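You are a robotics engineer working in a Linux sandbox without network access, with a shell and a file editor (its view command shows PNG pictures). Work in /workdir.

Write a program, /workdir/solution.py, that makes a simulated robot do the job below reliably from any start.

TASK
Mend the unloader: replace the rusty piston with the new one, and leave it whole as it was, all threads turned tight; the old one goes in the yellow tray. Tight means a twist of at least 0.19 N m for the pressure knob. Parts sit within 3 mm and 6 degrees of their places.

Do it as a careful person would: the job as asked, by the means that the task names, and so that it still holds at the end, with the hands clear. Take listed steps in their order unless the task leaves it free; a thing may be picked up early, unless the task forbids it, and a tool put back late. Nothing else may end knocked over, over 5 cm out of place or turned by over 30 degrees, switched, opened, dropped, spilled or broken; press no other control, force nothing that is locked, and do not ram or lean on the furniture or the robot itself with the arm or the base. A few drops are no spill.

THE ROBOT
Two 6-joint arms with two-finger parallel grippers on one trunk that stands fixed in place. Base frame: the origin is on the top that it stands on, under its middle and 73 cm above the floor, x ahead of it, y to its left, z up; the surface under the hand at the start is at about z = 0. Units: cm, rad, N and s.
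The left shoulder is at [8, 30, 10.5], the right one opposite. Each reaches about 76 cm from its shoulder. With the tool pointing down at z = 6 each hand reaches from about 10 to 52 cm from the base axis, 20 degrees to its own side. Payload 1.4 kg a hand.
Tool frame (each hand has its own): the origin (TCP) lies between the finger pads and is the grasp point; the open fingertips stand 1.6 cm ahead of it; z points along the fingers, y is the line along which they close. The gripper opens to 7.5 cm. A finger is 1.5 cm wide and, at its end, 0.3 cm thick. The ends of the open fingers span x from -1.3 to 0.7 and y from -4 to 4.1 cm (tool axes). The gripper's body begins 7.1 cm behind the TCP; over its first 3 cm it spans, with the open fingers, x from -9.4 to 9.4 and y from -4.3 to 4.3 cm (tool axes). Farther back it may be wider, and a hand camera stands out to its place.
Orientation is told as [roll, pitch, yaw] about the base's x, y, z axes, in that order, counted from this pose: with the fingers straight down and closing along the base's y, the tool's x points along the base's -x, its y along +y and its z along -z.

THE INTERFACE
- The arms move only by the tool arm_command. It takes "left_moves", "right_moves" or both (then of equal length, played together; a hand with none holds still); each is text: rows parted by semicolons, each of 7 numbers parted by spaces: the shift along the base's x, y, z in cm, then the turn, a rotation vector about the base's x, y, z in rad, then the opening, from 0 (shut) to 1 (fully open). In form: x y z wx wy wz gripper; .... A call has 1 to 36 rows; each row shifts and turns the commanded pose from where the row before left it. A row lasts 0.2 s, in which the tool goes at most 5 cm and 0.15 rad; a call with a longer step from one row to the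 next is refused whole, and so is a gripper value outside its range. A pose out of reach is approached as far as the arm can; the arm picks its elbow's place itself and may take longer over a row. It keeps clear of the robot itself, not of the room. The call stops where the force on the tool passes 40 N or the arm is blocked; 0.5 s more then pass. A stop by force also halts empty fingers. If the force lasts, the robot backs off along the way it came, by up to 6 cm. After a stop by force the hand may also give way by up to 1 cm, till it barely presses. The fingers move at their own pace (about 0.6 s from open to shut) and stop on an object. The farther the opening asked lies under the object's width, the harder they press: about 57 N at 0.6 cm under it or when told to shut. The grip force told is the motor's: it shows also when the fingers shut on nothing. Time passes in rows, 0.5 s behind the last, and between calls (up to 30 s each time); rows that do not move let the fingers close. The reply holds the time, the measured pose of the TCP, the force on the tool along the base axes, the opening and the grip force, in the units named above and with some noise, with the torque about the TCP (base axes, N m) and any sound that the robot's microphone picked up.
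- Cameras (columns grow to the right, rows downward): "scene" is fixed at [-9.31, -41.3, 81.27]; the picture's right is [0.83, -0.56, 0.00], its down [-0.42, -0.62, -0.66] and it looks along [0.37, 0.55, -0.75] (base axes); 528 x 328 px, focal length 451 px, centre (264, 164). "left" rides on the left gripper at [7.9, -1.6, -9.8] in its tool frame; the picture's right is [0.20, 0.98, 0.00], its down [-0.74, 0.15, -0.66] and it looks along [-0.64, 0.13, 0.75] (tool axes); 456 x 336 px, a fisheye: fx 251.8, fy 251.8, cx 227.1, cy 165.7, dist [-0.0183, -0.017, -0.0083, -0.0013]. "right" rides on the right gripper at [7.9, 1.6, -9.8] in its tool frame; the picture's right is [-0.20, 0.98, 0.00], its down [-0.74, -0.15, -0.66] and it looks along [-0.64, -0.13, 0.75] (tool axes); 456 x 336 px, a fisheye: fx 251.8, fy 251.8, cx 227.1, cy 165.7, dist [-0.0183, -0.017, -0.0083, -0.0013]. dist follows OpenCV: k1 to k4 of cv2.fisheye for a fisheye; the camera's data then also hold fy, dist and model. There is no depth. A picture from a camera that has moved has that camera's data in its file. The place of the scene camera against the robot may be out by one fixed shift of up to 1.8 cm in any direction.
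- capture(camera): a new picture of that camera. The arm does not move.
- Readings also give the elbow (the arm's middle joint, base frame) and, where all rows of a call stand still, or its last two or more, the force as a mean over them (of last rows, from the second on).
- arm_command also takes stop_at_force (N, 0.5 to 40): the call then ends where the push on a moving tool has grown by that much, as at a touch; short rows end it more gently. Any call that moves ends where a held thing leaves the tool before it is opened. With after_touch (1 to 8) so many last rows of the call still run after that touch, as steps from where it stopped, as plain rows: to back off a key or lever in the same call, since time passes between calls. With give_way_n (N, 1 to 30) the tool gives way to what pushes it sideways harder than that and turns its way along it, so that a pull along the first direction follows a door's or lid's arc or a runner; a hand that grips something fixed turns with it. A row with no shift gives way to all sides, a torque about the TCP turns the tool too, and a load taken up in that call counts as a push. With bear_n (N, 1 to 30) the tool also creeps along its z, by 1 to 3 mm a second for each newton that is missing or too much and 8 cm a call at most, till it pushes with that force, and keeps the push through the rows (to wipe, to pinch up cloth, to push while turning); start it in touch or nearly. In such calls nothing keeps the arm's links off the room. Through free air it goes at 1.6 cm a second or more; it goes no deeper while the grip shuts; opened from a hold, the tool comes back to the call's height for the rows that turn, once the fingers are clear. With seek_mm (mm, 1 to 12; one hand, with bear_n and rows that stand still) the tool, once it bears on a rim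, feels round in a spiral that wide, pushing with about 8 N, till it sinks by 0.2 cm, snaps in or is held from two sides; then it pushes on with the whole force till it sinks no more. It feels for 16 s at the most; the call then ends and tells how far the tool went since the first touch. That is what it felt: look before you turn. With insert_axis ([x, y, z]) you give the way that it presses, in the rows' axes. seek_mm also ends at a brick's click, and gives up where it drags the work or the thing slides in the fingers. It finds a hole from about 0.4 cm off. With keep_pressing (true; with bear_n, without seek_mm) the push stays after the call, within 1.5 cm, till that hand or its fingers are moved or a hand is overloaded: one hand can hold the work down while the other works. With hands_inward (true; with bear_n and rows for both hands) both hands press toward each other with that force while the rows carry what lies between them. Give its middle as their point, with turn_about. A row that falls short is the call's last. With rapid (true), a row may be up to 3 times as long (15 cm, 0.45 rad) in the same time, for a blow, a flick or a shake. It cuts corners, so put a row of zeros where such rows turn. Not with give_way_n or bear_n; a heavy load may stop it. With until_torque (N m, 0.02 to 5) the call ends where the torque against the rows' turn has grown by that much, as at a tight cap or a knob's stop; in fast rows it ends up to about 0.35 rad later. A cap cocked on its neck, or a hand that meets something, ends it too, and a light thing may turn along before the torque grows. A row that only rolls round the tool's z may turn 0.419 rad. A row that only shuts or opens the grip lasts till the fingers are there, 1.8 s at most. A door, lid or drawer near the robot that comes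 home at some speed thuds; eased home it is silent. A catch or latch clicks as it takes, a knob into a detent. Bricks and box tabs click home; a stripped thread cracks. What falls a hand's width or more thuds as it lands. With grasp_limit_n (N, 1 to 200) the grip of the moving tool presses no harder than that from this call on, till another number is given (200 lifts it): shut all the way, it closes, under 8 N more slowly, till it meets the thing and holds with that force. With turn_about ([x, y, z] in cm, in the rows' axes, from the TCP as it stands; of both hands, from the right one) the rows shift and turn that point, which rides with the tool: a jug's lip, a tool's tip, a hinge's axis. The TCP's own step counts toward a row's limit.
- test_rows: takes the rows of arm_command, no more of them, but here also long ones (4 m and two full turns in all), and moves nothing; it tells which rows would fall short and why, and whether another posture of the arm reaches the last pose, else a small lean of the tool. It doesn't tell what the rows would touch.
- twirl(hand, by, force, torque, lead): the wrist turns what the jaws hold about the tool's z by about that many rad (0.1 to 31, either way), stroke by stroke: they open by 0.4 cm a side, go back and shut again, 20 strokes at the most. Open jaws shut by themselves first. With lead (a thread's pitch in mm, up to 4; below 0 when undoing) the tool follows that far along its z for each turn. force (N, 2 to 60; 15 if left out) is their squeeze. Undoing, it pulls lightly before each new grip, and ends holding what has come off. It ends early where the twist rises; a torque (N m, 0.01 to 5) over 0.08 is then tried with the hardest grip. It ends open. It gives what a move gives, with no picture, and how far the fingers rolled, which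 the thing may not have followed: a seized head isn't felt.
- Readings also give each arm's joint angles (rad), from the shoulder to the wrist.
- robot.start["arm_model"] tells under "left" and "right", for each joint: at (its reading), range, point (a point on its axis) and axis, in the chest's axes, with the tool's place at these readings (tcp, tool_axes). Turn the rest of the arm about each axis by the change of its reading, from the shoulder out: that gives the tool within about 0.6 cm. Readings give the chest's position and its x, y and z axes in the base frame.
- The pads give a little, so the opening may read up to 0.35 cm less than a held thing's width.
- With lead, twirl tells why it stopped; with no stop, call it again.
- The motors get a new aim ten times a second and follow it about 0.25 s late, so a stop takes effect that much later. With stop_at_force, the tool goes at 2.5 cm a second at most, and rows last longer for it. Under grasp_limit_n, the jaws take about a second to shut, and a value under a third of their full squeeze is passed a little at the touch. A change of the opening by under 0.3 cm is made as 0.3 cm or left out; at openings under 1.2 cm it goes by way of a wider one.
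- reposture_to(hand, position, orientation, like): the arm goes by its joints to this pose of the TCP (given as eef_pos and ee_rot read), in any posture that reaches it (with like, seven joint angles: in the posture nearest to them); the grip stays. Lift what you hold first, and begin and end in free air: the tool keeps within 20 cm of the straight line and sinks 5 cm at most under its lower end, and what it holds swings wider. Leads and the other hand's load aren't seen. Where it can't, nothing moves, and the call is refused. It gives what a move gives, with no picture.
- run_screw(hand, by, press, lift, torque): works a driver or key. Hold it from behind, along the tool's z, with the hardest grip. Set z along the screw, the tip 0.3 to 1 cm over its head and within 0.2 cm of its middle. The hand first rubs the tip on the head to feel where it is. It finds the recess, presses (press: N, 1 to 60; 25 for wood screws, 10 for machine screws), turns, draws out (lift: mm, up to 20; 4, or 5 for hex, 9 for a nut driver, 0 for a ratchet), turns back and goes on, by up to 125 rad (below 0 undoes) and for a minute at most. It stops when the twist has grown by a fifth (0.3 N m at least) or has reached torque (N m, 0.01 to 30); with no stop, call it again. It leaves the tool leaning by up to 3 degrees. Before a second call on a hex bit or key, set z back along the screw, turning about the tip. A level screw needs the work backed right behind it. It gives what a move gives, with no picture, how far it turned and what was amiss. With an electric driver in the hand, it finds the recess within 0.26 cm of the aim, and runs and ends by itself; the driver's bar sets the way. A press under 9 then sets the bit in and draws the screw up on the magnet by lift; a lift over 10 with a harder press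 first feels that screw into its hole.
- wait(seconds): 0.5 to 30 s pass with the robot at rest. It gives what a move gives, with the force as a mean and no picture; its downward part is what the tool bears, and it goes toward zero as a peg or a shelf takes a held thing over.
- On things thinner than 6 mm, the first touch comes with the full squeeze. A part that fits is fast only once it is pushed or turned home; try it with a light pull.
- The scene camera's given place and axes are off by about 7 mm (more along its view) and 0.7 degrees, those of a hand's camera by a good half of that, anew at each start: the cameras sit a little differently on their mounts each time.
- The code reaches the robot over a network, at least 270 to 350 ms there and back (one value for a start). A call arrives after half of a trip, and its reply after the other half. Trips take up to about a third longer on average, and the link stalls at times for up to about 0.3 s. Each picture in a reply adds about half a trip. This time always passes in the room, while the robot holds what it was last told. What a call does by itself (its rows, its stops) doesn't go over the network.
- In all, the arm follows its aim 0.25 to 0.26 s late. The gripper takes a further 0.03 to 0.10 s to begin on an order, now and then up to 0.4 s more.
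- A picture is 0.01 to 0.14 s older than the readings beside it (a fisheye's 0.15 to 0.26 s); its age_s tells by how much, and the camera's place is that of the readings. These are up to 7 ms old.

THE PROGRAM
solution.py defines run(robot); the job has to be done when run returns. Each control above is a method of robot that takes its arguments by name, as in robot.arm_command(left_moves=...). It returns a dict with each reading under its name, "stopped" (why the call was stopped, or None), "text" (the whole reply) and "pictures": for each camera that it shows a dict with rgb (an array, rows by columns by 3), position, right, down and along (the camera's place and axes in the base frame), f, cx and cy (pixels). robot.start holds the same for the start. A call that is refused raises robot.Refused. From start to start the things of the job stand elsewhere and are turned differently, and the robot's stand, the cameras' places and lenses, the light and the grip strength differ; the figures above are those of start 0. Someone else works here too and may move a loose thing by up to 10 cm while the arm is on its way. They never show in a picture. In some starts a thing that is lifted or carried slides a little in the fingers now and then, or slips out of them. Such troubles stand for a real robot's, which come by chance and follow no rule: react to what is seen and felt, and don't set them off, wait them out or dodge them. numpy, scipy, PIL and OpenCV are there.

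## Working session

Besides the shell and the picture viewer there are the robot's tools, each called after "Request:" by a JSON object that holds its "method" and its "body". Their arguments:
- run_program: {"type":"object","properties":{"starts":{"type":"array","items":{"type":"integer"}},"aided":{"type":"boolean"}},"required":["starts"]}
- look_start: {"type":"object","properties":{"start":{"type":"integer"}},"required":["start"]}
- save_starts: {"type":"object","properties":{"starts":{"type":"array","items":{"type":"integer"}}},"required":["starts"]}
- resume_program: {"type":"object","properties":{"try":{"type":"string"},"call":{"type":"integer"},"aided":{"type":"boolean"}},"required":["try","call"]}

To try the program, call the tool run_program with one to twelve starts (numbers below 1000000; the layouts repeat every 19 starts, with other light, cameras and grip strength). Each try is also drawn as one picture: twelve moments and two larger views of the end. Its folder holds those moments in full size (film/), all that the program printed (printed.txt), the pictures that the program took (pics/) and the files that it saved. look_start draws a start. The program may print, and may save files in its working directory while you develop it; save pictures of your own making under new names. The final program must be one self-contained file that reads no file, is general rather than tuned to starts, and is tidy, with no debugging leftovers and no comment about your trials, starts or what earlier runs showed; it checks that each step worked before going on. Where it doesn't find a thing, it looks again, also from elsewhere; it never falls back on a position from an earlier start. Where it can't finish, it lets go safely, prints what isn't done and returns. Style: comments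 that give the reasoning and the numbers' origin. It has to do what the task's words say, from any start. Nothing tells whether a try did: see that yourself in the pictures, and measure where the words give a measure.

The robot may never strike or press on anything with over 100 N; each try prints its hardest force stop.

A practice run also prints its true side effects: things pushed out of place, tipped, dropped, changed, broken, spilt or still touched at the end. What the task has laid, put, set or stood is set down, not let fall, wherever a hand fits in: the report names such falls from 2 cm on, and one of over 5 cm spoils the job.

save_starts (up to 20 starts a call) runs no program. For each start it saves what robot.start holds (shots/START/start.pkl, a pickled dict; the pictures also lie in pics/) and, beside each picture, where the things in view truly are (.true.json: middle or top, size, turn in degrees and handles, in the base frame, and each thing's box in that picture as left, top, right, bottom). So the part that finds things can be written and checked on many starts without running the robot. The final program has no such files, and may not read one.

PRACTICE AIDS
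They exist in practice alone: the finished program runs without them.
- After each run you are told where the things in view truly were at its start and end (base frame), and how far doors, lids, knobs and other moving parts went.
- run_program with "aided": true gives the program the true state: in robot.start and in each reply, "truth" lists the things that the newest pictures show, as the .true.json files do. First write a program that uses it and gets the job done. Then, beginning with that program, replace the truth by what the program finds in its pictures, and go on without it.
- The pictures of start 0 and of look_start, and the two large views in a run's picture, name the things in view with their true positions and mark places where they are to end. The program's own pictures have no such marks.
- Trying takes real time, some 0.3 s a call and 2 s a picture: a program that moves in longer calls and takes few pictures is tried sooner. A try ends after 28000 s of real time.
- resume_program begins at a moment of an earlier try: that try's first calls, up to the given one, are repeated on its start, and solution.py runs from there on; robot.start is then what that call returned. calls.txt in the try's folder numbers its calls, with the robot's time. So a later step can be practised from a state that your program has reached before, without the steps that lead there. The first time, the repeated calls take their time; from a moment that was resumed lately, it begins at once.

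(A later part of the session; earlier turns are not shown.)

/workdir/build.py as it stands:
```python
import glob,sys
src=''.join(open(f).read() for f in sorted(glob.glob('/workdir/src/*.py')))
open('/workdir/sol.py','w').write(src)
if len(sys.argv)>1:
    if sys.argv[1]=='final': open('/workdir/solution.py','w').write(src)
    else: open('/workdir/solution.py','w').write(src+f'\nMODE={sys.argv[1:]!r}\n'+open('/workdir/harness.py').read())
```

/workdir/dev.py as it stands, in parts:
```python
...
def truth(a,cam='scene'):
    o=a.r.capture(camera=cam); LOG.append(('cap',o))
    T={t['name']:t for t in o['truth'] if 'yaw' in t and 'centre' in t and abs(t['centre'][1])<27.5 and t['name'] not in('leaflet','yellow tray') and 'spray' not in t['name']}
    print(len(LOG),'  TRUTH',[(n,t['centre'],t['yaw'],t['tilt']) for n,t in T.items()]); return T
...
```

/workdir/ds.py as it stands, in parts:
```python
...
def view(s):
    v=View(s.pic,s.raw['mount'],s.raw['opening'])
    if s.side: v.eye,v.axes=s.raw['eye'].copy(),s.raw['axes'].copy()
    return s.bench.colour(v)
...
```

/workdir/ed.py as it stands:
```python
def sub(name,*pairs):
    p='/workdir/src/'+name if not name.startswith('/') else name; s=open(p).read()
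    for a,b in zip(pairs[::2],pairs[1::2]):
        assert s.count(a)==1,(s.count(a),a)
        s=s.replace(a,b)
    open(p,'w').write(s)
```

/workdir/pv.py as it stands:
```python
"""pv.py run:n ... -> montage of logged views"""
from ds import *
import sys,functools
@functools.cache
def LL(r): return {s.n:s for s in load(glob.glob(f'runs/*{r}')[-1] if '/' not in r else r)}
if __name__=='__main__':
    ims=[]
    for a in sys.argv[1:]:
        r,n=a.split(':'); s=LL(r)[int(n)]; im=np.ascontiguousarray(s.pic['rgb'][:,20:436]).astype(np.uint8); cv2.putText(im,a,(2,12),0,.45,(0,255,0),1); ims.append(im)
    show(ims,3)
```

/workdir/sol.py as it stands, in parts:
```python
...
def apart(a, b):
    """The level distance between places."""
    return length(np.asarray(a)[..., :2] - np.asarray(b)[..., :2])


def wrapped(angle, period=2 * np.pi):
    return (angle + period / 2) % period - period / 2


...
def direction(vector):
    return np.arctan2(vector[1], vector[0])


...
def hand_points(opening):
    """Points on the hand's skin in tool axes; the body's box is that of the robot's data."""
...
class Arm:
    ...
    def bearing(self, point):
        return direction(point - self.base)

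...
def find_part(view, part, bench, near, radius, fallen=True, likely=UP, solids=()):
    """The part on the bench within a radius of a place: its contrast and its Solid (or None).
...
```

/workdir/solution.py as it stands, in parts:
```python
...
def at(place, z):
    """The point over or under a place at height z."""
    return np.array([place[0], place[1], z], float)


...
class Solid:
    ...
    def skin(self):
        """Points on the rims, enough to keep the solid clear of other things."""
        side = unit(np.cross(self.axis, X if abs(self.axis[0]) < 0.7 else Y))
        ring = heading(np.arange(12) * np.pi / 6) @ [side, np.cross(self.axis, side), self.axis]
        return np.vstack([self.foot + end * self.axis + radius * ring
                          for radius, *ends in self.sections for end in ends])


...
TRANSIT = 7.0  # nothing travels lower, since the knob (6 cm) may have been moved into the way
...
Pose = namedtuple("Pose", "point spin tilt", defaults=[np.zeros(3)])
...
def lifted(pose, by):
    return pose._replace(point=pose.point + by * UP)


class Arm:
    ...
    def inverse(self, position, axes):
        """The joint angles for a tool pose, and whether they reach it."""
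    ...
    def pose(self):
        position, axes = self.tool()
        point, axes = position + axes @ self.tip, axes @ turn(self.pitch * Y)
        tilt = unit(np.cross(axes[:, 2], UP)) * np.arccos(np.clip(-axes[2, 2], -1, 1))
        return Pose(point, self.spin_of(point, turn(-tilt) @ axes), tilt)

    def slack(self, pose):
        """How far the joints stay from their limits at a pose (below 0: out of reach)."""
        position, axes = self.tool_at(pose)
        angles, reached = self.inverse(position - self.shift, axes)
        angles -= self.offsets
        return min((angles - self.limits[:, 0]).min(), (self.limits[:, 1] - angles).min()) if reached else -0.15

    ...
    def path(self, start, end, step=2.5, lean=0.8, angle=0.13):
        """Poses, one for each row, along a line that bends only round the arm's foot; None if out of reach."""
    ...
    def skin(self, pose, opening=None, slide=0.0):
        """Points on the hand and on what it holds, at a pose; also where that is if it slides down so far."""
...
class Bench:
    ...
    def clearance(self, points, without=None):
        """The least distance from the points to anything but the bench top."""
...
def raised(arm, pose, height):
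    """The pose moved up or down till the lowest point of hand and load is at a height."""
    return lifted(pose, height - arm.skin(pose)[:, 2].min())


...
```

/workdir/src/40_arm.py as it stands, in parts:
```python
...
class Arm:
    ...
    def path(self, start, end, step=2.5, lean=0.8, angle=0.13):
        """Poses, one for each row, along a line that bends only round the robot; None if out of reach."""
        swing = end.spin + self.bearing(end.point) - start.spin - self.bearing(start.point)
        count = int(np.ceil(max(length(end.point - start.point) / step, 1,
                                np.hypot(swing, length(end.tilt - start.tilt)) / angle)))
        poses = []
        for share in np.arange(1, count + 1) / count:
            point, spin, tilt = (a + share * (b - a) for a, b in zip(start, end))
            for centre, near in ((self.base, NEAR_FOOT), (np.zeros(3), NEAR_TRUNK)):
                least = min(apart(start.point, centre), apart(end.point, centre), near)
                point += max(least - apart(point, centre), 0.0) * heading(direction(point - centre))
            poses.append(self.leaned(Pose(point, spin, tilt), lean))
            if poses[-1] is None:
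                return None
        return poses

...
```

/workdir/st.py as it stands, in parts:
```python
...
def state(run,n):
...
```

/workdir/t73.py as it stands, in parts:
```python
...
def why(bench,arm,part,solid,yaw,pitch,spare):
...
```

```bash
cd /workdir && cat t87.py st.py lg.sh; sed -n 1,200p harness.py | head -150
```

```text
from st import *
import time
for run,n,name in (('045_start207',377,'guide'),('045_start214',225,'new piston')):
    s,arms=state(run,n); part=s.parts[name]; v=view(s)
    sc,so=find_part(v,part,s.bench,at(part.solid.middle,0),3.5,likely=part.solid.axis); part.solid=so; t=time.time()
    print(run,so.middle,so.axis,s.truth[name][:2],plan_grasp(s.bench,arms,part,so))
    try:
        g=tight_grasp(s.bench,arms,part); p=grasp_pose(g,part,so); print(g.arm.side,g[1:],p,merit(s.bench,g.arm,p,part,g.opening,margin=0),route(s.bench,g.arm,raised(g.arm,p,7.5)) is not None,time.time()-t)
    except Failed as e: print(e)
D=LL('045_start209'); n=max(D); s,arms=state('045_start209',n); a=arms[1]; print(a.pose())
r=route(s.bench,a,Pose(at(a.base+[15,-3,0],16.),0.)); print(r and np.array([p.point for p in r]))
"""state(run,n): the program's state at a logged view"""
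from pv import *
import pickle,re
class R_: pass
def state(run,n):
    s=LL(run)[n]; D=pickle.load(open(s.run+'/log.pkl','rb')); r=R_(); r.start=D['log'][0][2]
    arms=[Arm(r,'left'),Arm(r,'right')]; arms[0].other,arms[1].other=arms[1],arms[0]
    last=[o for nm,kw,o in D['log'][:n+1] if nm=='arm_command'][-1]
    for a in arms:
        l=[l for l in open(s.run+'/out.txt') if l.startswith('  CAL '+a.side)][-1]
        dq,sh,mo=(np.array(x.split(),float) for x in re.findall(r'\[([^\]]*)\]',l)); a.offsets=np.radians(dq); a.shift=sh
        a.take_readings(last); a.aim=a.read; a.grip=a.opening; a.mount=(a.told_mount[0]+mo,a.told_mount[1])
        vs=[v for v in D['views'] if v['side']==a.side and v['n']<=n and v['n']>55]
        if vs:
            o=[o for nm,kw,o in D['log'][:vs[-1]['n']+1] if nm=='arm_command'][-1]; b=copy(a); b.take_readings(o)
            if abs(dq[0])>0 and length(b.tool()[0]-vs[-1]['tool'][0])>.3: a.offsets[0]=0
            b.offsets=a.offsets; a.shift=a.shift+vs[-1]['tool'][0]-b.tool()[0]
    return s,arms
Arm.permits=lambda s,p: True
#!/bin/bash
# lg.sh run pattern [n]
grep -vE "^   #" runs/$1/out.txt | awk "/$2/{f=1} f" | grep -vE "FOUND .* r28.0 .* None|VALVEFIX|wiggle" | cut -c1-140 | head -${3:-60}

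# ======================= practice harness (never part of the final file) =======================
import pickle as _pk, contextlib as _cl, traceback as _tb, time as _tm, json as _js
np.set_printoptions(suppress=True,precision=2,linewidth=200)
_NAMES={'knob':'pressure knob','spring':'blue spring','guide':'piston guide','rusty piston':'rusty piston','new piston':'new piston'}
class _H: log=[]; truth={}; seen={}; job=None; t=0; valve=None; views=[]; n=0
class _Proxy:
    def __init__(s,r,replay=None):
        s.r=r; s.Refused=getattr(r,'Refused',Exception); s.replay=replay or []; s.start=s.replay.pop(0)[2] if replay else r.start
        _H.log.append(('start',{},s.start)); s.note(s.start)
    def note(s,o):
        if o.get('truth') is not None and o.get('pictures'):
            _H.seen={t['name']:t for t in o['truth'] if not(t['name']=='leaflet' and abs(t['centre'][1])>25)}; _H.truth.update(_H.seen)
            if _H.valve is None and 'pressure knob' in _H.seen: _H.valve=at(_H.seen['pressure knob']['centre'],0)
    def __getattr__(s,name):
        def call(**kw):
            o=s.replay.pop(0)[2] if s.replay else getattr(s.r,name)(**kw)
            if _H.t>2000 or _tm.process_time()>900: raise RuntimeError('CAP')
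            _H.n+=1; _H.log.append((name,kw,o)); s.note(o); _H.t=o.get('time',_H.t)
            if name=='arm_command':
                k='left' if 'left_moves' in kw else 'right'; rows=kw[k+'_moves'].split(';')
                a=_H.job and [a for a in _H.job.arms if a.side==k][0]
                extra=[x for x in o if 'out of reach' in x or 'sound' in x or 'heard' in x or 'microphone' in x]
                print(f'   #{_H.n} t{o["time"]} {k[0]} n{len(rows)} {o[k+"_eef_pos"]} {o[k+"_ee_rot"]} F{o[k+"_force"]} Tz{o[k+"_wrist_torque"][2]} op{o[k+"_opening"]}',('!! '+str(o['stopped'])) if o['stopped'] else '',('!! '+str([(x,o[x]) for x in extra])) if extra else '')
            return o
        return call
def _to_world(p): return np.array(p,float)-_H.valve+_H.job.bench.valve.foot
def _true(part,seen=True):
    t=(_H.seen if seen else _H.truth).get(_NAMES[part.name])
    return None if t is None else (_to_world(t['centre']),t['tilt'])
_HH={'new piston':2.2,'rusty piston':2.2,'spring':1.6,'guide':1.05,'knob':3.}
def _mid(p,s): return s.foot+_HH[p.name]*s.axis
def _wrap(cls,name,after=None):
    f=getattr(cls,name)
    def g(*a,**k):
        nm=' '.join(getattr(x,'name',getattr(x,'side',x)) for x in a[1:] if isinstance(x,(Part,Arm,str)))
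        if after is None: print(f'> {name} {nm} #{_H.n} t{_H.t}')
        r=f(*a,**k)
        if after: after(r,*a)
        return r
    setattr(cls,name,g)
def _after_look(v,job,*a):
    v.index=_H.n; arm=a[0] if a else None
    _H.views.append(dict(n=_H.n,eye=v.eye.copy(),axes=v.axes.copy(),mount=v.mount,opening=v.opening,side=arm and arm.side,tool=arm and arm.tool(),
        load=arm and arm.load and (arm.load.sections,arm.load.foot,arm.load.axis),
        parts=[(p.name,p.place,p.solid and (p.solid.foot,p.solid.axis)) for p in job.parts],
        bench=job.bench and dict(valve=(job.bench.valve.foot,job.bench.valve.yaw),tray=job.bench.tray and tuple(job.bench.tray),leaflet=tuple(job.bench.leaflet))))
    if arm is not None and arm.load is not None and _H.valve is not None:
        p=[p for p in job.parts if p.place=='hand'][0]; t=_true(p)
        if t: print(f'  HELD {p.name} #{_H.n} true-believed (tool axes)',(t[0]-_mid(p,arm.held()))@arm.tool()[1],'tilt',t[1],'believed',round(np.degrees(arm.held().tilt),1))
def _after_valve(v,job,arm):
    d=_H.views[-1]; print('  VALVEFIX',v.eye-d['eye']); d['eye']=v.eye.copy(); d['tool']=arm.tool()
def _after_cal(r,job,arm): print('  CAL',arm.side,len(arm.sightings),'of',len(r),'dq',np.degrees(arm.offsets),'shift',arm.shift,'mount',arm.mount[0]-arm.told_mount[0])
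def _after_survey(r,job):
    b=job.bench; print('  BENCH valve',b.valve.foot,round(b.valve.yaw,2),'main',job.main.side,'leaflet',b.leaflet.point,b.leaflet.normal,'tray',b.tray and (b.tray.centre,round(np.degrees(b.tray.yaw))))
    if _H.valve is not None:
        L=_H.truth.get('leaflet'); T=_H.truth.get('scrap')
        if L: n=heading(np.radians(L['yaw']+90)); print('  LEAFLET err',round((b.leaflet.point-(_to_world(L['centre'])-9.65*n))@n,1),L['yaw']+90,round(np.degrees(np.arcsin(b.leaflet.normal[1]))))
        if T and b.tray: print('  TRAY err',(b.tray.centre-_to_world(T['top']))[:2],(np.degrees(b.tray.yaw)-T['yaw']+90)%180-90)
for _n in 'bring take_from_valve take_from_bench park scrap insert unscrew screw_on lower_in wiggle survey rest recover locate locate_tray withdraw make_room restore seek_in_valve'.split(): _wrap(Job,_n)
def _after_resight(r,job,view,part,*a):
    t=_true(part) if _H.valve is not None else None
    print('  PART',part.name,f'#{_H.n}',(t[0]-_mid(part,part.solid)) if t else '[0 0 0] unseen','tilt',t and t[1],'believed',round(np.degrees(part.solid.tilt)),'same' if r is True or r is np.True_ else 'CHANGED','at',part.solid.middle)
def _after_locate(r,job,part,*a):
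    if r: _after_resight(True,job,None,part)
_wrap(Job,'resight',_after_resight); _wrap(Job,'locate',_after_locate)
_wrap(Job,'look',_after_look); _wrap(Job,'scene',_after_look); _wrap(Job,'look_at_valve',_after_valve); _wrap(Job,'calibrate',_after_cal); _wrap(Job,'survey',_after_survey)
def _log(name,fmt):
    f=globals()[name]
    def g(*a,**k):
        r=f(*a,**k); m=fmt(r,*a,**k)
        if m: print('  '+m)
        return r
    globals()[name]=g
_log('plan_grasp',lambda r,b,arms,p,s,direct=False: None if direct else f'GRASP {p.name} '+('None' if r is None else f'{r.arm.side} spin {wrapped(r.yaw-r.arm.bearing(s.middle)):.2f} pitch {r.pitch} op {r.opening:.1f}'))
_log('tight_grasp',lambda r,b,arms,p: f'TIGHT {p.name} {r.arm.side} spin {wrapped(r.yaw-r.arm.bearing(p.solid.middle)):.2f} pitch {r.pitch:.2f} op {r.opening:.1f}')
_log('parking_pose',lambda r,b,arm,p,arms: f'SPOT {p.name} {r and (r.point,round(r.spin,2))} pitch {arm.pitch:.2f}')
_log('find_load',lambda r,v,p,s,ax: length(r.middle-s.middle)>.33 and f'SLID {p.name} #{_H.n} {(r.middle-s.middle)@ax}')
_log('find_in_valve',lambda r,v,p,b,*a: f'INVALVE {p.name} #{_H.n} {r[0]:.2f} {r[1] and r[1].foot-b.valve.foot}')
_log('find_part',lambda r,v,p,b,near,radius,**k: (r[1] is not None or 'fallen' not in k) and f'FOUND {p.name} #{_H.n} r{radius} {r[0]:.2f} {r[1] and (r[1].middle,round(np.degrees(r[1].tilt)))}')
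# deliberate drops: drop=<part>:<goal>:<tilt>
_travel=Job.travel
import os as _os
_START=int(_os.getcwd().split('start')[-1]) if 'start' in _os.getcwd() else -1
for _m in list(MODE):
    if _m.startswith(f'{_START}:'): MODE+=['drop='+x for x in _m.split(':',1)[1].split(',')]
def _t(job,arm,goal):
    _travel(job,arm,goal)
    for m in list(MODE):
        if m.startswith('drop=') and arm.load is not None:
            name,g,tilt=m[5:].split(':'); part,goal_=job.steps[0]
            if part.name.split()[0]==name and g==goal_:
                MODE.remove(m); print('  DROP',m); rng=np.random.default_rng(_H.n); pose=arm.pose()
                if float(tilt):
                    if g=='valve': pose=pose._replace(point=pose.point+7*unit(at(arm.base,0)-at(pose.point,0))); job.straight(arm,pose,2.5)
                    for _ in range(30):
                        yaw=rng.uniform(-1.6,1.6); p=Pose(at(pose.point,5 if g=='valve' else 4),yaw,-float(tilt)*rng.choice([-1,1])*heading(arm.bearing(pose.point)+yaw+np.pi/2))
                        if arm.slack(p)>.05 and job.bench.clearance(arm.skin(p,7))>.8 and route(job.bench,arm,p): _travel(job,arm,p); break
                place=arm.held().middle; arm.empty(); arm.set_grip(part.opening); raise Lost("was dropped on purpose",place)
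Job.travel=_t
# let go on the move: RANDOM=<n> picks n of the 8 steps
_RNG=np.random.default_rng(_START+1000); _WHEN=set()
for _m in MODE:
    if _m.startswith('RANDOM='): _WHEN=set(_RNG.choice(8,int(_m[7:]),replace=False)+1)
if any(m.startswith('FLIP=') and str(_START) in m[5:].split(',') for m in MODE): _WHEN=set()
def _t2(job,arm,goal):
    if arm.load is None or len(job.steps) not in _WHEN or arm.other.out: return _t(job,arm,goal)
    poses=route(job.bench,arm,goal)
    if poses is None: return _t(job,arm,goal)
    _WHEN.discard(len(job.steps)); part=[p for p in job.parts if p.place=='hand'][0]
    k=int(_RNG.integers(0,len(poses))); print('  DROP moving',part.name,job.steps[0][1],k,'of',len(poses))
    load=arm.load; moves=arm.moves
    def opened(rows):
        key=f'{arm.side}_moves'; return {key:';'.join(' '.join(f'{x:.5f}' for x in [*r,(part.width+1.0)/7.5 if i>=min(k,len(rows)-1) else 0]) for i,r in enumerate(rows))}
    arm.moves=opened
    steps,aim=arm.steps_to(poses[:k+2])
    try: arm.follow(poses[:k+2][:36])
    finally: del arm.moves
    place=arm.held().middle; arm.empty(); arm.set_grip(part.width+1.0); raise Lost("was dropped on purpose",place)
Job.travel=_t2
_bring=Job.bring
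def _b(job,part,goal):
    _bring(job,part,goal)
    m=f'drop={part.name.split()[0]}:steal:0'
    if goal=='valve' and m in MODE:
        MODE.remove(m); print('  DROP',m); seated=part.solid; _bring(job,part,'bench'); part.place,part.solid='valve',seated
def _flip(job,part,goal):
    _b(job,part,goal)
    if part is job.guide and goal=='bench' and any(m.startswith('FLIP=') and str(_START) in m[5:].split(',') for m in MODE):
        for k in range(7):
            if _H.truth['piston guide']['tilt']>160: print('  FLIPPED'); return
            g=plan_grasp(job.bench,job.nearest(part.solid.middle),part,part.solid)
            if g is None: return
            if not job.take_from_bench(g,part): continue
            arm=g.arm; print('  DROP flip'); rng=np.random.default_rng(_H.n); pose=parking_pose(job.bench,arm,part,[arm]) or arm.pose()
            for _ in range(40):
                yaw=rng.uniform(-1.6,1.6); p=Pose(at(pose.point,7),yaw,-rng.uniform(.4,.9)*rng.choice([-1,1])*heading(arm.bearing(pose.point)+yaw+np.pi/2))
                if arm.slack(p)>.05 and job.bench.clearance(arm.skin(p,7))>.8 and route(job.bench,arm,p) and arm.permits(p): _travel(job,arm,p); break
            place=arm.held().middle; arm.empty(); arm.set_grip(part.opening); job.recover(part,at(place,0))
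Job.bring=_flip
_init=Job.__init__
def _i(s,r): _H.job=None; _init(s,r); _H.job=s
Job.__init__=_i
_run=run
def run(robot):
    replay=None
    for m in MODE:
        if m.startswith('replay='): f,n=m[7:].split(':'); replay=_pk.load(open(f'/workdir/{f}/log.pkl','rb'))['log'][:int(n)+1]
    with open('out.txt','w',buffering=1) as h, _cl.redirect_stdout(h):
        t0=_tm.process_time()
```

```bash
cd /workdir && cat runs/047_start217/printed.txt | tail -40; tail -30 runs/047_start217/out.txt | cut -c1-260
```

```text
['Stopped: the guide does not get to the valve. Not done: guide to the valve, spring to the valve, knob to the valve.', 'END', 'cpu 205 t 655.6 calls 426']
Planning anew: the left hand has no clear way to [21. 33. 16.].
  GRASP guide right spin -0.75 pitch 0.0 op 5.6
> take_from_bench guide #421 t655.6
> rest left #421 t655.6
Planning anew: the left hand has no clear way to [21. 33. 16.].
  GRASP guide right spin -0.75 pitch 0.0 op 5.6
> take_from_bench guide #422 t655.6
> rest left #422 t655.6
Planning anew: the left hand has no clear way to [21. 33. 16.].
  GRASP guide right spin -0.75 pitch 0.0 op 5.6
> take_from_bench guide #423 t655.6
> rest left #423 t655.6
Planning anew: the left hand has no clear way to [21. 33. 16.].
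  GRASP guide right spin -0.75 pitch 0.0 op 5.6
> take_from_bench guide #424 t655.6
> rest left #424 t655.6
Planning anew: the left hand has no clear way to [21. 33. 16.].
  GRASP guide right spin -0.75 pitch 0.0 op 5.6
> take_from_bench guide #425 t655.6
> rest left #425 t655.6
Planning anew: the left hand has no clear way to [21. 33. 16.].
  GRASP guide right spin -0.75 pitch 0.0 op 5.6
> take_from_bench guide #426 t655.6
> rest left #426 t655.6
Planning anew: the left hand has no clear way to [21. 33. 16.].
Stopped: the guide does not get to the valve. Not done: guide to the valve, spring to the valve, knob to the valve.
> withdraw  #426 t655.6
> rest left #426 t655.6
END
cpu 205 t 655.6 calls 426
```

```bash
cd /workdir && python build.py && cat > t88.py <<'E'
from st import *
D=LL('047_start217'); n=max(D); s,arms=state('047_start217',n); a=arms[0]; print(n,a.pose(),a.slack(a.pose()),a.inverse(*a.read),a.limits.T)
goal=Pose(at(a.base+[15,3,0],16.),0.)
here=a.pose(); b=s.bench
lowest = max(raised(a, pose, TRANSIT).point[2] for pose in (here, goal)); print(lowest)
for height in np.arange(max(lowest, min(here.point[2], goal.point[2])), 24.0, 1.0):
    up, over = (lifted(pose, max(height - pose.point[2], 0.0)) for pose in (here, goal))
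    probes=a.path(up,over,step=1.0)
    print(round(height,1), None if probes is None else (min(a.skin(p)[:,2].min() for p in probes), min(b.clearance(a.skin(p)) for p in probes)), a.path(here,up,step=1.5) is not None)
E
python t88.py; grep -n "no clear way" runs/04[5-7]_start*/out.txt | awk -F: '{print $1, $4}' | sort | uniq -c
```

```text
410 Pose(point=array([12.95, -6.56,  8.81]), spin=np.float64(-1.2096017676320494), tilt=array([ 0.17, -0.44,  0.  ])) 0.04291980146328367 (array([ 1.62,  0.67,  1.23,  1.49,  2.  , -0.96]), True) [[-2.58 -1.54  0.62 -1.54  0.03 -2.06]
 [ 3.02  2.06  3.05  1.54  3.11  2.06]]
8.869269966594263
8.9 (np.float64(7.115615706302314), np.float64(-0.18254257362265713)) True
9.9 (np.float64(8.072971248231175), np.float64(-0.15581338634781394)) True
10.9 (np.float64(8.968489921536515), np.float64(-0.15581338634781394)) True
11.9 (np.float64(9.895710131323336), np.float64(-0.15581338634781394)) True
12.9 (np.float64(10.80148615360736), np.float64(-0.15581338634781394)) True
13.9 (np.float64(11.71031259666162), np.float64(-0.15581338634781394)) True
14.9 (np.float64(12.617638074099357), np.float64(-0.4570888719991215)) True
15.9 (np.float64(13.511371822778738), np.float64(-0.8560677447234353)) True
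16.9 (np.float64(14.43696409773996), np.float64(-1.211781588736037)) True
17.9 (np.float64(15.369860669091), np.float64(-1.9657882836342888)) True
18.9 (np.float64(16.304020347734962), np.float64(-2.6045626640977035)) True
19.9 (np.float64(17.24088204856271), np.float64(-3.2101026711748135)) True
20.9 (np.float64(18.181724620721575), np.float64(-3.152963281832411)) True
21.9 (np.float64(19.117884162037193), np.float64(-3.124226957040889)) True
22.9 (np.float64(20.061240734502054), np.float64(-3.202340399071256)) True
23.9 (np.float64(21.009360289620098), np.float64(-3.2544968809772916)) True
     17 runs/045_start209/out.txt  the right hand has no clear way to [ 21. -33.  16.].
      1 runs/045_start213/out.txt  the left hand has no clear way to [18.1  2.8  7. ].
     16 runs/047_start217/out.txt  the left hand has no clear way to [21. 33. 16.].
      1 runs/047_start218/out.txt  the left hand has no clear way to [ 11.6 -11.6   7. ].
      1 runs/047_start218/out.txt  the left hand has no clear way to [ 9.  13.4  9.1].
      1 runs/047_start218/out.txt  the left hand has no clear way to [11.6 -8.5  7. ].
      1 runs/047_start218/out.txt  the left hand has no clear way to [14.6 16.5  7. ].
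      1 runs/047_start218/out.txt  the left hand has no clear way to [4.6 8.6 9.1].
```

```bash
cd /workdir && grep -n "no clear way" runs/047_start217/out.txt | head -2; L=$(grep -n "no clear way" runs/047_start217/out.txt | head -1 | cut -d: -f1); sed -n "$((L-45)),$((L+3))p" runs/047_start217/out.txt | cut -c1-200
```

```text
405:Planning anew: the left hand has no clear way to [21. 33. 16.].
409:Planning anew: the left hand has no clear way to [21. 33. 16.].
   #372 t601.5 l n13 [29.63, 13.17, 9.19] [0.005, 0.353, 0.107] F[-2.5, 1.5, -1.5] Tz0.01 op2.89  
  HELD guide #373 true-believed (tool axes) [-0.33 -0.15 -0.1 ] tilt 56 believed 54.8
   #374 t604.5 l n6 [29.77, 13.05, 3.47] [0.023, 0.375, 0.11] F[-0.9, 1.4, 1.0] Tz-0.02 op2.89  
   #375 t605.6 l n1 [29.71, 13.05, 3.09] [0.023, 0.377, 0.11] F[-3.3, 2.1, 0.1] Tz-0.07 op2.89  
   #376 t606.7 l n1 [29.67, 13.11, 2.68] [0.025, 0.379, 0.114] F[-3.3, 1.0, 0.3] Tz-0.01 op2.89  
   #377 t607.9 l n1 [29.79, 13.03, 2.53] [0.021, 0.374, 0.11] F[-0.3, 0.4, 0.5] Tz0.0 op2.89  
   #378 t609.0 l n1 [29.84, 13.03, 2.25] [0.018, 0.366, 0.11] F[1.1, -0.8, 2.8] Tz-0.02 op2.89  
   #379 t610.0 l n1 [29.85, 13.05, 2.25] [0.017, 0.368, 0.113] F[-0.8, 1.3, 3.1] Tz0.02 op2.89  
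   #380 t611.1 l n1 [29.85, 13.06, 2.27] [0.017, 0.368, 0.111] F[-0.3, 0.4, 1.3] Tz-0.01 op2.89  
   #381 t612.4 l n1 [29.85, 13.05, 2.26] [0.017, 0.368, 0.111] F[0.7, 0.0, 1.0] Tz0.01 op5.59  
   #382 t614.9 l n8 [29.71, 13.23, 9.28] [0.005, 0.36, 0.11] F[-0.9, -0.3, -0.9] Tz0.0 op5.59  
  FOUND guide #383 r3.5 1.00 (array([29.6 , 13.31,  1.36]), 53)
  PART guide #383 [ 0.45 -0.23 -0.09] tilt 50 believed 53 same at [29.6  13.31  1.36]
  GRASP guide left spin 0.74 pitch 0.3 op 5.6
> take_from_bench guide #384 t614.9
   #385 t619.9 l n8 [29.77, 13.46, 9.1] [0.031, 0.053, 0.103] F[0.2, -0.5, -0.2] Tz-0.04 op5.59  
  FOUND guide #386 r3.5 1.00 (array([29.73, 13.14,  1.31]), 53)
  PART guide #386 [ 0.31 -0.06 -0.03] tilt 50 believed 53 same at [29.73 13.14  1.31]
   #387 t625.1 l n10 [29.88, 13.3, 5.48] [0.045, -0.256, 0.091] F[0.8, -0.2, 0.2] Tz0.0 op5.59  
   #388 t626.8 l n4 [29.86, 13.31, 2.39] [0.045, -0.256, 0.092] F[-0.1, -0.5, 0.6] Tz0.0 op5.59  
   #389 t627.8 l n1 [29.9, 13.32, 1.94] [0.044, -0.257, 0.092] F[0.8, -0.7, 0.4] Tz0.0 op5.59  
   #390 t628.9 l n1 [29.92, 13.23, 1.6] [0.044, -0.258, 0.093] F[-0.4, 0.1, 1.8] Tz-0.01 op5.59  
   #391 t630.7 l n1 [29.84, 13.3, 1.47] [0.045, -0.26, 0.091] F[0.4, 0.1, -0.5] Tz-0.04 op2.89  
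   #392 t632.2 l n3 [29.74, 13.48, 3.82] [0.051, -0.255, 0.091] F[-2.8, 2.4, -1.1] Tz0.01 op2.89  
  HELD guide #393 true-believed (tool axes) [-0.17 -0.08  0.13] tilt 50 believed 53.0
> insert left guide new piston #393 t632.2
> park left guide #393 t632.2
  SPOT guide (array([12.91, -6.83,  0.  ]), np.float64(-1.2)) pitch -0.50
   #400 t643.4 l n31 [14.51, -6.21, 9.04] [0.063, 0.498, -2.573] F[0.4, 1.6, 0.2] Tz-0.01 op2.89  
  HELD guide #401 true-believed (tool axes) [-0.61 -0.08  0.61] tilt 8 believed 11.0
  SLID guide #401 [-0.26  0.02  0.21]
  FOUND knob #401 r6.0 0.99 (array([19.19, -2.63,  3.47]), 0)
   #402 t646.5 l n6 [14.57, -6.3, 3.76] [-0.052, 0.531, -2.632] F[0.3, 1.4, 0.1] Tz0.0 op2.89  
   #403 t647.6 l n1 [14.53, -6.38, 3.43] [-0.051, 0.529, -2.632] F[0.8, 0.9, 0.9] Tz-0.01 op2.89  
   #404 t648.8 l n1 [14.54, -6.42, 3.05] [-0.052, 0.527, -2.632] F[-0.5, -4.3, 0.2] Tz0.01 op2.89  
   #405 t649.8 l n1 [14.56, -6.41, 2.88] [-0.058, 0.532, -2.637] F[-0.9, 3.0, 0.6] Tz-0.01 op2.89  
   #406 t650.9 l n1 [14.57, -6.42, 2.86] [-0.068, 0.531, -2.646] F[-0.8, -0.1, 3.7] Tz0.02 op2.89  
   #407 t652.0 l n1 [14.57, -6.41, 2.94] [-0.066, 0.531, -2.646] F[-0.1, 1.2, 0.1] Tz0.0 op2.89  
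   #408 t653.3 l n1 [14.55, -6.44, 2.88] [-0.065, 0.531, -2.646] F[0.0, 0.3, 0.2] Tz-0.02 op5.59  
   #409 t655.6 l n7 [14.59, -6.21, 9.11] [0.031, 0.497, -2.62] F[-0.4, -3.0, -0.2] Tz0.01 op5.59  
  FOUND guide #410 r2.0 1.00 (array([12.71, -6.82,  1.53]), 0)
  PART guide #410 [ 0.    0.1  -0.48] tilt 0 believed 0 same at [12.71 -6.82  1.53]
  GRASP guide right spin -0.75 pitch 0.0 op 5.6
> take_from_bench guide #411 t655.6
> rest left #411 t655.6
Planning anew: the left hand has no clear way to [21. 33. 16.].
  GRASP guide right spin -0.75 pitch 0.0 op 5.6
> take_from_bench guide #412 t655.6
> rest left #412 t655.6
```

```bash
cd /workdir && python - <<'E'
from ed import sub
sub('40_arm.py','''                least = min(apart(start.point, centre), apart(end.point, centre), near)
''','''                least = min(near, *(apart(pose.point, centre) + apart(pose.point, point) for pose in (start, end)))
''')
E
python build.py; python t88.py | head -8; cat t73.py; ./lg.sh 047_start220 "DROP moving new" 50
```

```text
410 Pose(point=array([12.95, -6.56,  8.81]), spin=np.float64(-1.2096017676320494), tilt=array([ 0.17, -0.44,  0.  ])) 0.04291980146328367 (array([ 1.62,  0.67,  1.23,  1.49,  2.  , -0.96]), True) [[-2.58 -1.54  0.62 -1.54  0.03 -2.06]
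 [ 3.02  2.06  3.05  1.54  3.11  2.06]]
8.869269966594263
8.9 (np.float64(7.088807523457109), np.float64(-0.16768755299761384)) True
9.9 (np.float64(8.045643060146235), np.float64(-0.15581338634781394)) True
10.9 (np.float64(8.95970992909245), np.float64(-0.15581338634781394)) True
11.9 (np.float64(9.866137859484049), np.float64(-0.15581338634781394)) True
12.9 (np.float64(10.771739281028827), np.float64(-0.15581338634781394)) True
from st import *
import collections
def why(bench,arm,part,solid,yaw,pitch,spare):
    bare=copy(arm); bare.empty()
    hw=max(solid.extent(heading(yaw+side)) for side in (np.pi/2,-np.pi/2)); g=Grasp(arm,yaw,pitch,2*(hw+spare))
    pose=grasp_pose(g,part,solid)
    if pose is None: return 'low'
    if g.opening>7.5: return 'wide'
    sl=bare.slack(pose)
    if sl<=.03: return f'slack{np.argmin(np.minimum(bare.inverse(*bare.tool_at(pose))[0]-bare.limits[:,0],bare.limits[:,1]-bare.inverse(*bare.tool_at(pose))[0]))}'
    position,axes=bare.tool_at(pose); P=hand_points(g.opening); pts=position+P@axes.T
    c=[bench.clearance(p[None],without=part) for p in pts]; k=np.argmin(c)
    return f'gap{c[k]:.1f}@{P[k].round(0)}'.replace(' ','').replace('.,',',')
for run,n,name,true in (('045_start207',377,'guide',None),('045_start214',225,'new piston',None)):
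    s,arms=state(run,n); part=s.parts[name]; v=view(s)
    sc,so=find_part(v,part,s.bench,at(part.solid.middle,0),3.5,likely=part.solid.axis); print(run,so.middle,so.axis,s.bench.leaflet,s.truth[name][0])
    arm=min(arms,key=lambda a:apart(a.base,so.middle)); print(arm.side,apart(arm.base,so.middle),np.degrees(arm.bearing(so.middle)))
    for skew in np.arange(-8,8)*np.pi/8:
        yaw=direction(so.axis)+skew
        print(f'{skew:5.2f} spin {wrapped(yaw-arm.bearing(so.middle)):5.2f}',[why(s.bench,arm,part,so,yaw,p,.33) for p in (-.57,-.3,0,.3,.5,.7)])
  DROP moving new piston valve 15 of 16
The new piston was dropped on purpose.
> recover new piston #182 t306.8
> seek_in_valve new piston #183 t308.0
  INVALVE new piston #186 0.34 [-0.14  0.14  4.2 ]
> locate new piston #186 t310.3
  FOUND new piston #189 r28.0 0.73 (array([36.06,  7.74,  0.77]), 95)
  PART new piston #189 [-0.14  0.08  0.03] tilt 96 believed 95 same at [36.06  7.74  0.77]
  GRASP new piston None
> make_room new piston #189 t318.7
Stopped: no hand can get at the new piston. Not done: new piston to the valve, guide to the valve, spring to the valve, knob to the valve.
> withdraw  #189 t318.7
> rest left #189 t318.7
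END
cpu 48 t 344.2 calls 190
```

```bash
cd /workdir && cat > t89.py <<'E'
from st import *
D=LL('047_start217'); n=max(D); s,arms=state('047_start217',n); a=arms[0]
goal=Pose(at(a.base+[15,3,0],16.),0.)
here=a.pose(); b=s.bench
up,over=lifted(here,2),goal
for p in a.path(up,over,step=1.0)[:14]:
    P=a.skin(p); c=np.array([b.clearance(x[None]) for x in P]); k=c.argmin(); print(p.point,round(p.spin,2),p.tilt,c[k].round(2),P[k],hand_points(a.opening)[k])
print(b.clearance(a.skin(here)))
E
python t89.py
cat > t90.py <<'E'
exec(open('t73.py').read().split('for run,n')[0].replace('2*(hw+spare))','2*(hw+spare),0.)'))
for run,n,name,true in (('047_start220',189,'new piston',None),):
    s,arms=state(run,n); part=s.parts[name]; v=view(s)
    sc,so=find_part(v,part,s.bench,np.array([36.06,7.74,0]),3.5); print(run,so.middle,so.axis,s.bench.leaflet,s.truth[name][0])
    arm=min(arms,key=lambda a:apart(a.base,so.middle)); print(arm.side,apart(arm.base,so.middle),np.degrees(arm.bearing(so.middle)))
    for pinch in (3.1,1.9,.6):
      part.pinch=pinch
      for skew in np.arange(-8,8)*np.pi/8:
        yaw=direction(so.axis)+skew
        print(f'{skew:5.2f} spin {wrapped(yaw-arm.bearing(so.middle)):5.2f}',[why(s.bench,arm,part,so,yaw,p,.33) for p in (-.57,-.3,0,.3,.5,.7)])
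E
python t90.py | grep -v "slack.*slack.*slack.*slack.*slack"
```

```text
[14.26 -6.07 10.93] -1.18 [ 0.14 -0.44  0.  ] 2.33 [ 3.63 -7.3  10.88] [-8.38 -4.81 -4.6 ]
[15.57 -5.41 11.06] -1.15 [ 0.15 -0.42  0.  ] 3.1 [ 5.05 -7.33 11.08] [-8.38 -4.81 -4.6 ]
[16.41 -4.44 11.19] -1.12 [ 0.16 -0.41  0.  ] 3.41 [ 5.34 -7.61 10.89] [-9.4  -4.81 -4.6 ]
[16.68 -3.28 11.31] -1.09 [ 0.15 -0.4   0.  ] 3.08 [ 5.67 -3.34 29.7 ] [  0.   -4.3 -21. ]
[16.87 -2.1  11.44] -1.06 [ 0.15 -0.39  0.  ] 2.84 [ 5.93 -2.22 29.88] [  0.   -4.3 -21. ]
[16.97 -0.93 11.57] -1.03 [ 0.15 -0.38  0.  ] 2.73 [ 6.13 -1.11 30.05] [  0.   -4.3 -21. ]
[17.    0.23 11.69] -1.0 [ 0.14 -0.37  0.  ] 2.75 [ 6.25 -0.01 30.24] [  0.   -4.3 -21. ]
[16.95  1.35 11.82] -0.97 [ 0.14 -0.36  0.  ] 2.84 [ 6.73 -3.95 12.19] [-9.4  -4.81 -4.6 ]
[16.83  2.43 11.95] -0.94 [ 0.13 -0.34  0.  ] 2.4 [ 2.37 -5.4  26.01] [ -9.4  -4.3 -19. ]
[16.65  3.45 12.07] -0.91 [ 0.13 -0.33  0.  ] 1.74 [ 1.9  -4.89 28.23] [ -9.4  -4.3 -21. ]
[16.42  4.41 12.2 ] -0.89 [ 0.13 -0.32  0.  ] 1.13 [ 2.05 -4.15 28.58] [ -9.4  -4.3 -21. ]
[16.15  5.3  12.33] -0.86 [ 0.12 -0.31  0.  ] 0.59 [ 2.17 -3.46 28.92] [ -9.4  -4.3 -21. ]
[15.86  6.13 12.45] -0.83 [ 0.12 -0.3   0.  ] 0.11 [ 2.25 -2.82 29.27] [ -9.4  -4.3 -21. ]
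[15.7   6.95 12.58] -0.8 [ 0.11 -0.29  0.  ] -0.16 [ 2.52 -2.2  29.62] [ -9.4  -4.3 -21. ]
1.2850536110794721
047_start220 [36.06  7.74  0.78] [ 0.95 -0.31 -0.09] Edge(point=array([38.97, 11.41,  0.  ]), normal=array([ 0.99, -0.15,  0.  ])) [35.97  7.81  0.8 ]
left 37.40893320803929 -36.507039808306516
-2.36 spin -2.04 ['gap-0.5@[-9.-4.-5.]', 'gap-1.3@[9.4.-7.]', 'gap-4.2@[9.4.-7.]', 'slack5', 'slack5', 'slack5']
-1.96 spin -1.64 ['gap-0.6@[1.3.2.]', 'gap-0.6@[1.3.2.]', 'gap-2.5@[9.4.-7.]', 'gap-4.5@[9.4.-7.]', 'gap-5.7@[9.4.-7.]', 'gap-6.8@[9.4.-11.]']
-1.57 spin -1.25 ['gap-0.3@[-0.3.2.]', 'gap-0.3@[1.3.2.]', 'gap-0.4@[1.3.2.]', 'gap-1.2@[9.4.-7.]', 'gap-2.2@[9.4.-7.]', 'gap-3.1@[9.4.-7.]']
-1.18 spin -0.86 ['slack3', 'gap-2.9@[-9.5.-5.]', 'gap-1.6@[-9.5.-5.]', 'gap-0.5@[-0.3.2.]', 'gap-0.4@[1.3.2.]', 'gap-0.5@[1.3.2.]']
-0.79 spin -0.47 ['slack3', 'gap-5.8@[-9.4.-5.]', 'gap-4.1@[-9.4.-5.]', 'gap-2.0@[-9.4.-5.]', 'gap-0.6@[-9.4.-5.]', 'gap-0.4@[-0.3.2.]']
-0.39 spin -0.07 ['slack2', 'slack3', 'gap-5.3@[-9.4.-5.]', 'gap-2.8@[-9.4.-5.]', 'gap-1.0@[-9.4.-5.]', 'gap-1.3@[8.-4.-7.]']
 0.00 spin  0.32 ['slack2', 'slack3', 'gap-5.2@[-9.3.-5.]', 'gap-2.4@[-9.3.-5.]', 'gap-0.4@[-9.3.-5.]', 'gap-1.1@[9.0.-9.]']
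 0.39 spin  0.71 ['slack3', 'gap-7.4@[-9.-4.-5.]', 'gap-5.3@[-9.-4.-5.]', 'gap-2.6@[-9.-4.-5.]', 'gap-0.6@[-9.-4.-5.]', 'gap-1.3@[8.4.-7.]']
 0.79 spin  1.11 ['gap-9.6@[-9.-4.-21.]', 'gap-7.2@[-9.-4.-5.]', 'gap-5.2@[-9.-4.-5.]', 'gap-2.8@[-9.-4.-5.]', 'gap-1.0@[-9.-4.-5.]', 'gap-0.2@[-0.-3.2.]']
 1.18 spin  1.50 ['gap-6.6@[-9.-5.-6.]', 'gap-5.4@[-9.-5.-5.]', 'gap-3.7@[-9.-5.-5.]', 'gap-1.8@[-9.-5.-5.]', 'gap-0.5@[-9.-5.-5.]', 'gap-0.4@[-0.-3.2.]']
 1.57 spin  1.89 ['gap-3.4@[-9.-5.-5.]', 'gap-2.3@[-9.-5.-5.]', 'gap-1.0@[-9.-5.-5.]', 'gap-0.3@[-0.-3.2.]', 'slack5', 'slack5']
-2.36 spin -2.04 ['gap-0.5@[-9.-4.-5.]', 'gap-0.7@[9.4.-7.]', 'gap-3.6@[9.4.-7.]', 'slack5', 'slack5', 'slack5']
-1.96 spin -1.64 ['gap-0.3@[1.3.2.]', 'gap-0.4@[1.3.2.]', 'gap-2.3@[9.4.-7.]', 'gap-4.3@[9.4.-7.]', 'gap-5.5@[9.4.-7.]', 'gap-6.6@[9.4.-11.]']
-1.57 spin -1.25 ['gap-0.3@[-0.3.2.]', 'gap-0.3@[1.3.2.]', 'gap-0.4@[1.3.2.]', 'gap-1.2@[9.4.-7.]', 'gap-2.2@[9.4.-7.]', 'gap-3.1@[9.4.-7.]']
-1.18 spin -0.86 ['slack3', 'gap-2.8@[-9.5.-5.]', 'gap-1.5@[-9.5.-5.]', 'gap-0.4@[-0.3.2.]', 'gap-0.3@[1.3.2.]', 'gap-0.4@[1.3.2.]']
-0.79 spin -0.47 ['slack2', 'gap-5.3@[-9.4.-5.]', 'gap-3.6@[-9.4.-5.]', 'gap-1.6@[-9.4.-5.]', 'gap-0.2@[-9.4.-5.]', 'gap-0.1@[9.2.-7.]']
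-0.39 spin -0.07 ['slack2', 'gap-6.4@[-9.4.-5.]', 'gap-4.4@[-9.4.-5.]', 'gap-1.9@[-9.4.-5.]', 'gap-0.3@[8.-4.-7.]', 'gap-1.3@[8.-4.-7.]']
 0.00 spin  0.32 ['slack3', 'gap-6.2@[-9.3.-5.]', 'gap-4.1@[-9.3.-5.]', 'gap-1.4@[-9.3.-5.]', 'gap-0.4@[9.0.-9.]', 'gap-1.3@[8.-1.-7.]']
 0.39 spin  0.71 ['slack3', 'gap-6.5@[-9.-4.-5.]', 'gap-4.4@[-9.-4.-5.]', 'gap-1.6@[-9.-4.-5.]', 'gap-0.3@[8.3.-7.]', 'gap-1.3@[8.3.-7.]']
 0.79 spin  1.11 ['gap-9.0@[-9.-4.-21.]', 'gap-6.6@[-9.-4.-5.]', 'gap-4.6@[-9.-4.-5.]', 'gap-2.2@[-9.-4.-5.]', 'gap-0.4@[-9.-4.-5.]', 'gap-0.2@[7.4.-7.]']
 1.18 spin  1.50 ['gap-6.4@[-9.-5.-6.]', 'gap-5.2@[-9.-5.-5.]', 'gap-3.5@[-9.-5.-5.]', 'gap-1.6@[-9.-5.-5.]', 'gap-0.3@[-9.-5.-5.]', 'gap-0.2@[-0.-3.2.]']
 1.57 spin  1.89 ['gap-3.4@[-9.-5.-5.]', 'gap-2.3@[-9.-5.-5.]', 'gap-1.0@[-9.-5.-5.]', 'gap-0.3@[-0.-3.2.]', 'slack5', 'slack5']
-2.36 spin -2.04 ['gap-0.5@[-9.-4.-5.]', 'gap0.0@[9.4.-7.]', 'gap-2.9@[9.4.-7.]', 'slack5', 'slack5', 'slack5']
-1.96 spin -1.64 ['gap-0.1@[1.3.2.]', 'gap-0.1@[1.3.2.]', 'gap-2.1@[9.4.-7.]', 'gap-4.1@[9.4.-7.]', 'gap-5.3@[9.4.-7.]', 'gap-6.4@[9.4.-11.]']
-1.57 spin -1.25 ['gap-0.3@[-0.3.2.]', 'gap-0.3@[1.3.2.]', 'gap-0.4@[1.3.2.]', 'gap-1.2@[9.4.-7.]', 'gap-2.2@[9.4.-7.]', 'gap-3.1@[9.4.-7.]']
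-1.18 spin -0.86 ['slack3', 'gap-2.7@[-9.5.-5.]', 'gap-1.4@[-9.5.-5.]', 'gap-0.3@[-0.3.2.]', 'gap-0.2@[1.3.2.]', 'gap-0.3@[1.3.2.]']
-0.79 spin -0.47 ['slack3', 'gap-4.8@[-9.4.-5.]', 'gap-3.1@[-9.4.-5.]', 'gap-1.1@[-9.4.-5.]', 'gap0.3@[-9.4.-5.]', 'gap0.4@[8.2.-7.]']
-0.39 spin -0.07 ['slack3', 'gap-5.5@[-9.4.-5.]', 'gap-3.5@[-9.4.-5.]', 'gap-1.0@[-9.4.-5.]', 'gap-0.4@[6.-4.-7.]', 'gap-1.3@[8.-4.-7.]']
 0.00 spin  0.32 ['slack3', 'gap-5.1@[-9.3.-5.]', 'gap-3.0@[-9.3.-5.]', 'gap-0.2@[-9.3.-5.]', 'gap-0.3@[8.-1.-7.]', 'gap-1.3@[8.-1.-7.]']
 0.39 spin  0.71 ['slack3', 'gap-5.4@[-9.-4.-5.]', 'gap-3.3@[-9.-4.-5.]', 'gap-0.6@[-9.-4.-5.]', 'gap-0.4@[6.4.-7.]', 'gap-1.3@[8.4.-7.]']
 0.79 spin  1.11 ['gap-8.3@[-9.-4.-21.]', 'gap-5.9@[-9.-4.-5.]', 'gap-3.9@[-9.-4.-5.]', 'gap-1.5@[-9.-4.-5.]', 'gap0.2@[-9.-4.-5.]', 'gap-0.3@[9.-3.-7.]']
 1.18 spin  1.50 ['gap-6.1@[-9.-5.-6.]', 'gap-4.9@[-9.-5.-5.]', 'gap-3.3@[-9.-5.-5.]', 'gap-1.3@[-9.-5.-5.]', 'gap-0.0@[-9.-5.-5.]', 'gap-0.2@[9.1.-7.]']
 1.57 spin  1.89 ['gap-3.4@[-9.-5.-5.]', 'gap-2.3@[-9.-5.-5.]', 'gap-1.0@[-9.-5.-5.]', 'gap-0.3@[-0.-3.2.]', 'slack5', 'slack5']
```

```bash
cd /workdir && for f in runs/0[2-4]*_start*/; do if [ -f $f/out.txt ]; then g=$f/out.txt; else g=$f/printed.txt; fi; grep -H "slipped out" $g; done 2>/dev/null | cut -c1-120; echo; ./lg.sh 047_start226 "DROP moving new" 60
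```

```text
runs/020_start0//out.txt:    raise Lost("it slipped out of the fingers")
runs/020_start0//out.txt:<run_path>.Lost: it slipped out of the fingers
runs/021_start14//out.txt:    raise Lost("it slipped out of the fingers")
runs/021_start14//out.txt:<run_path>.Lost: it slipped out of the fingers
runs/041_start141//out.txt:The new piston has slipped out of the fingers.
runs/041_start150//out.txt:The new piston has slipped out of the fingers.
runs/043_start185//printed.txt:The guide has slipped out of the fingers.
runs/044_start198//printed.txt:The guide has slipped out of the fingers.
runs/045_start211//out.txt:The knob has slipped out of the fingers.
runs/047_start216//out.txt:The rusty piston has slipped out of the fingers.

  DROP moving new piston valve 8 of 13
The new piston was dropped on purpose.
> recover new piston #195 t308.2
> seek_in_valve new piston #196 t309.4
  INVALVE new piston #199 0.30 [-0.08 -0.08  2.2 ]
> locate new piston #199 t311.7
  FOUND new piston #202 r28.0 0.29 (array([25.7 , -9.89,  0.73]), 95)
  FOUND new piston #211 r28.0 0.55 (array([25.73, -9.98,  0.86]), 95)
  PART new piston #211 [1.13 0.26 0.34] tilt 107 believed 95 same at [25.73 -9.98  0.86]
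  GRASP new piston right spin 0.18 pitch 0.7 op 4.4
> take_from_bench new piston #212 t364.9
  FOUND new piston #214 r3.5 0.25 None
  FOUND new piston #214 r12.0 0.25 None
The new piston is not where it was.
> recover new piston #214 t377.8
> seek_in_valve new piston #215 t384.9
  INVALVE new piston #218 0.30 [-0.36  0.    4.2 ]
> locate new piston #218 t387.9
  FOUND new piston #233 r28.0 0.70 (array([26.76, -9.96,  0.73]), 95)
  PART new piston #233 [0.07 0.25 0.48] tilt 107 believed 95 same at [26.76 -9.96  0.73]
  GRASP new piston right spin 0.80 pitch 0.7 op 4.4
> take_from_bench new piston #234 t448.5
  FOUND new piston #236 r3.5 0.34 (array([ 25.92, -11.42,   2.29]), 0)
  FOUND new piston #236 r12.0 0.34 (array([ 25.92, -11.42,   2.29]), 0)
  PART new piston #236 [ 0.91  1.65 -1.14] tilt 107 believed 0 CHANGED at [ 25.92 -11.42   2.29]
  GRASP new piston right spin 0.75 pitch 0.0 op 4.4
> take_from_bench new piston #237 t459.7
  FOUND new piston #239 r2.0 0.27 (array([ 25.87, -11.32,   2.21]), 0)
  FOUND new piston #239 r12.0 0.31 (array([24.07, -7.2 ,  2.1 ]), 0)
  PART new piston #239 [ 0.96  1.56 -1.06] tilt 107 believed 0 same at [ 25.87 -11.32   2.21]
  FOUND new piston #241 r2.0 0.29 (array([ 26.36, -11.14,   2.06]), 0)
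  FOUND new piston #241 r12.0 0.29 (array([ 26.36, -11.14,   2.06]), 0)
  PART new piston #241 [ 0.48  1.37 -0.91] tilt 107 believed 0 same at [ 26.36 -11.14   2.06]
  FOUND new piston #244 r2.0 0.25 None
  PART new piston #244 [ 0.48  1.37 -0.91] tilt 107 believed 0 same at [ 26.36 -11.14   2.06]
The new piston is not between the fingers.
> recover new piston #247 t488.6
> seek_in_valve new piston #249 t491.4
  INVALVE new piston #252 0.31 [0.   0.08 2.8 ]
> locate new piston #252 t494.4
  FOUND new piston #258 r28.0 0.43 (array([26.78, -9.94,  0.74]), 95)
  PART new piston #258 [0.06 0.23 0.46] tilt 107 believed 95 same at [26.78 -9.94  0.74]
  GRASP new piston right spin 0.78 pitch 0.7 op 4.4
> take_from_bench new piston #259 t511.6
  FOUND new piston #261 r3.5 0.33 (array([ 25.86, -11.33,   2.28]), 0)
  FOUND new piston #261 r12.0 0.33 (array([ 25.86, -11.33,   2.28]), 0)
  PART new piston #261 [ 0.98  1.56 -1.13] tilt 107 believed 0 CHANGED at [ 25.86 -11.33   2.28]
  GRASP new piston right spin 0.75 pitch 0.0 op 4.4
> take_from_bench new piston #262 t523.6
  FOUND new piston #264 r2.0 0.25 None
  FOUND new piston #264 r12.0 0.25 None
The new piston is not where it was.
> recover new piston #264 t532.0
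> seek_in_valve new piston #265 t538.2
  INVALVE new piston #268 0.33 [-0.08 -0.08  3.2 ]
> locate new piston #268 t541.2
  FOUND new piston #271 r28.0 0.27 (array([ 27.44, -11.44,   2.12]), 0)
  FOUND new piston #283 r28.0 0.27 (array([ 27.2 , -10.98,   2.06]), 0)
  FOUND new piston #286 r28.0 0.27 (array([ 28.59, -10.3 ,   2.12]), 0)
  FOUND new piston #295 r28.0 0.37 (array([ 27.33, -11.52,   2.09]), 0)
```

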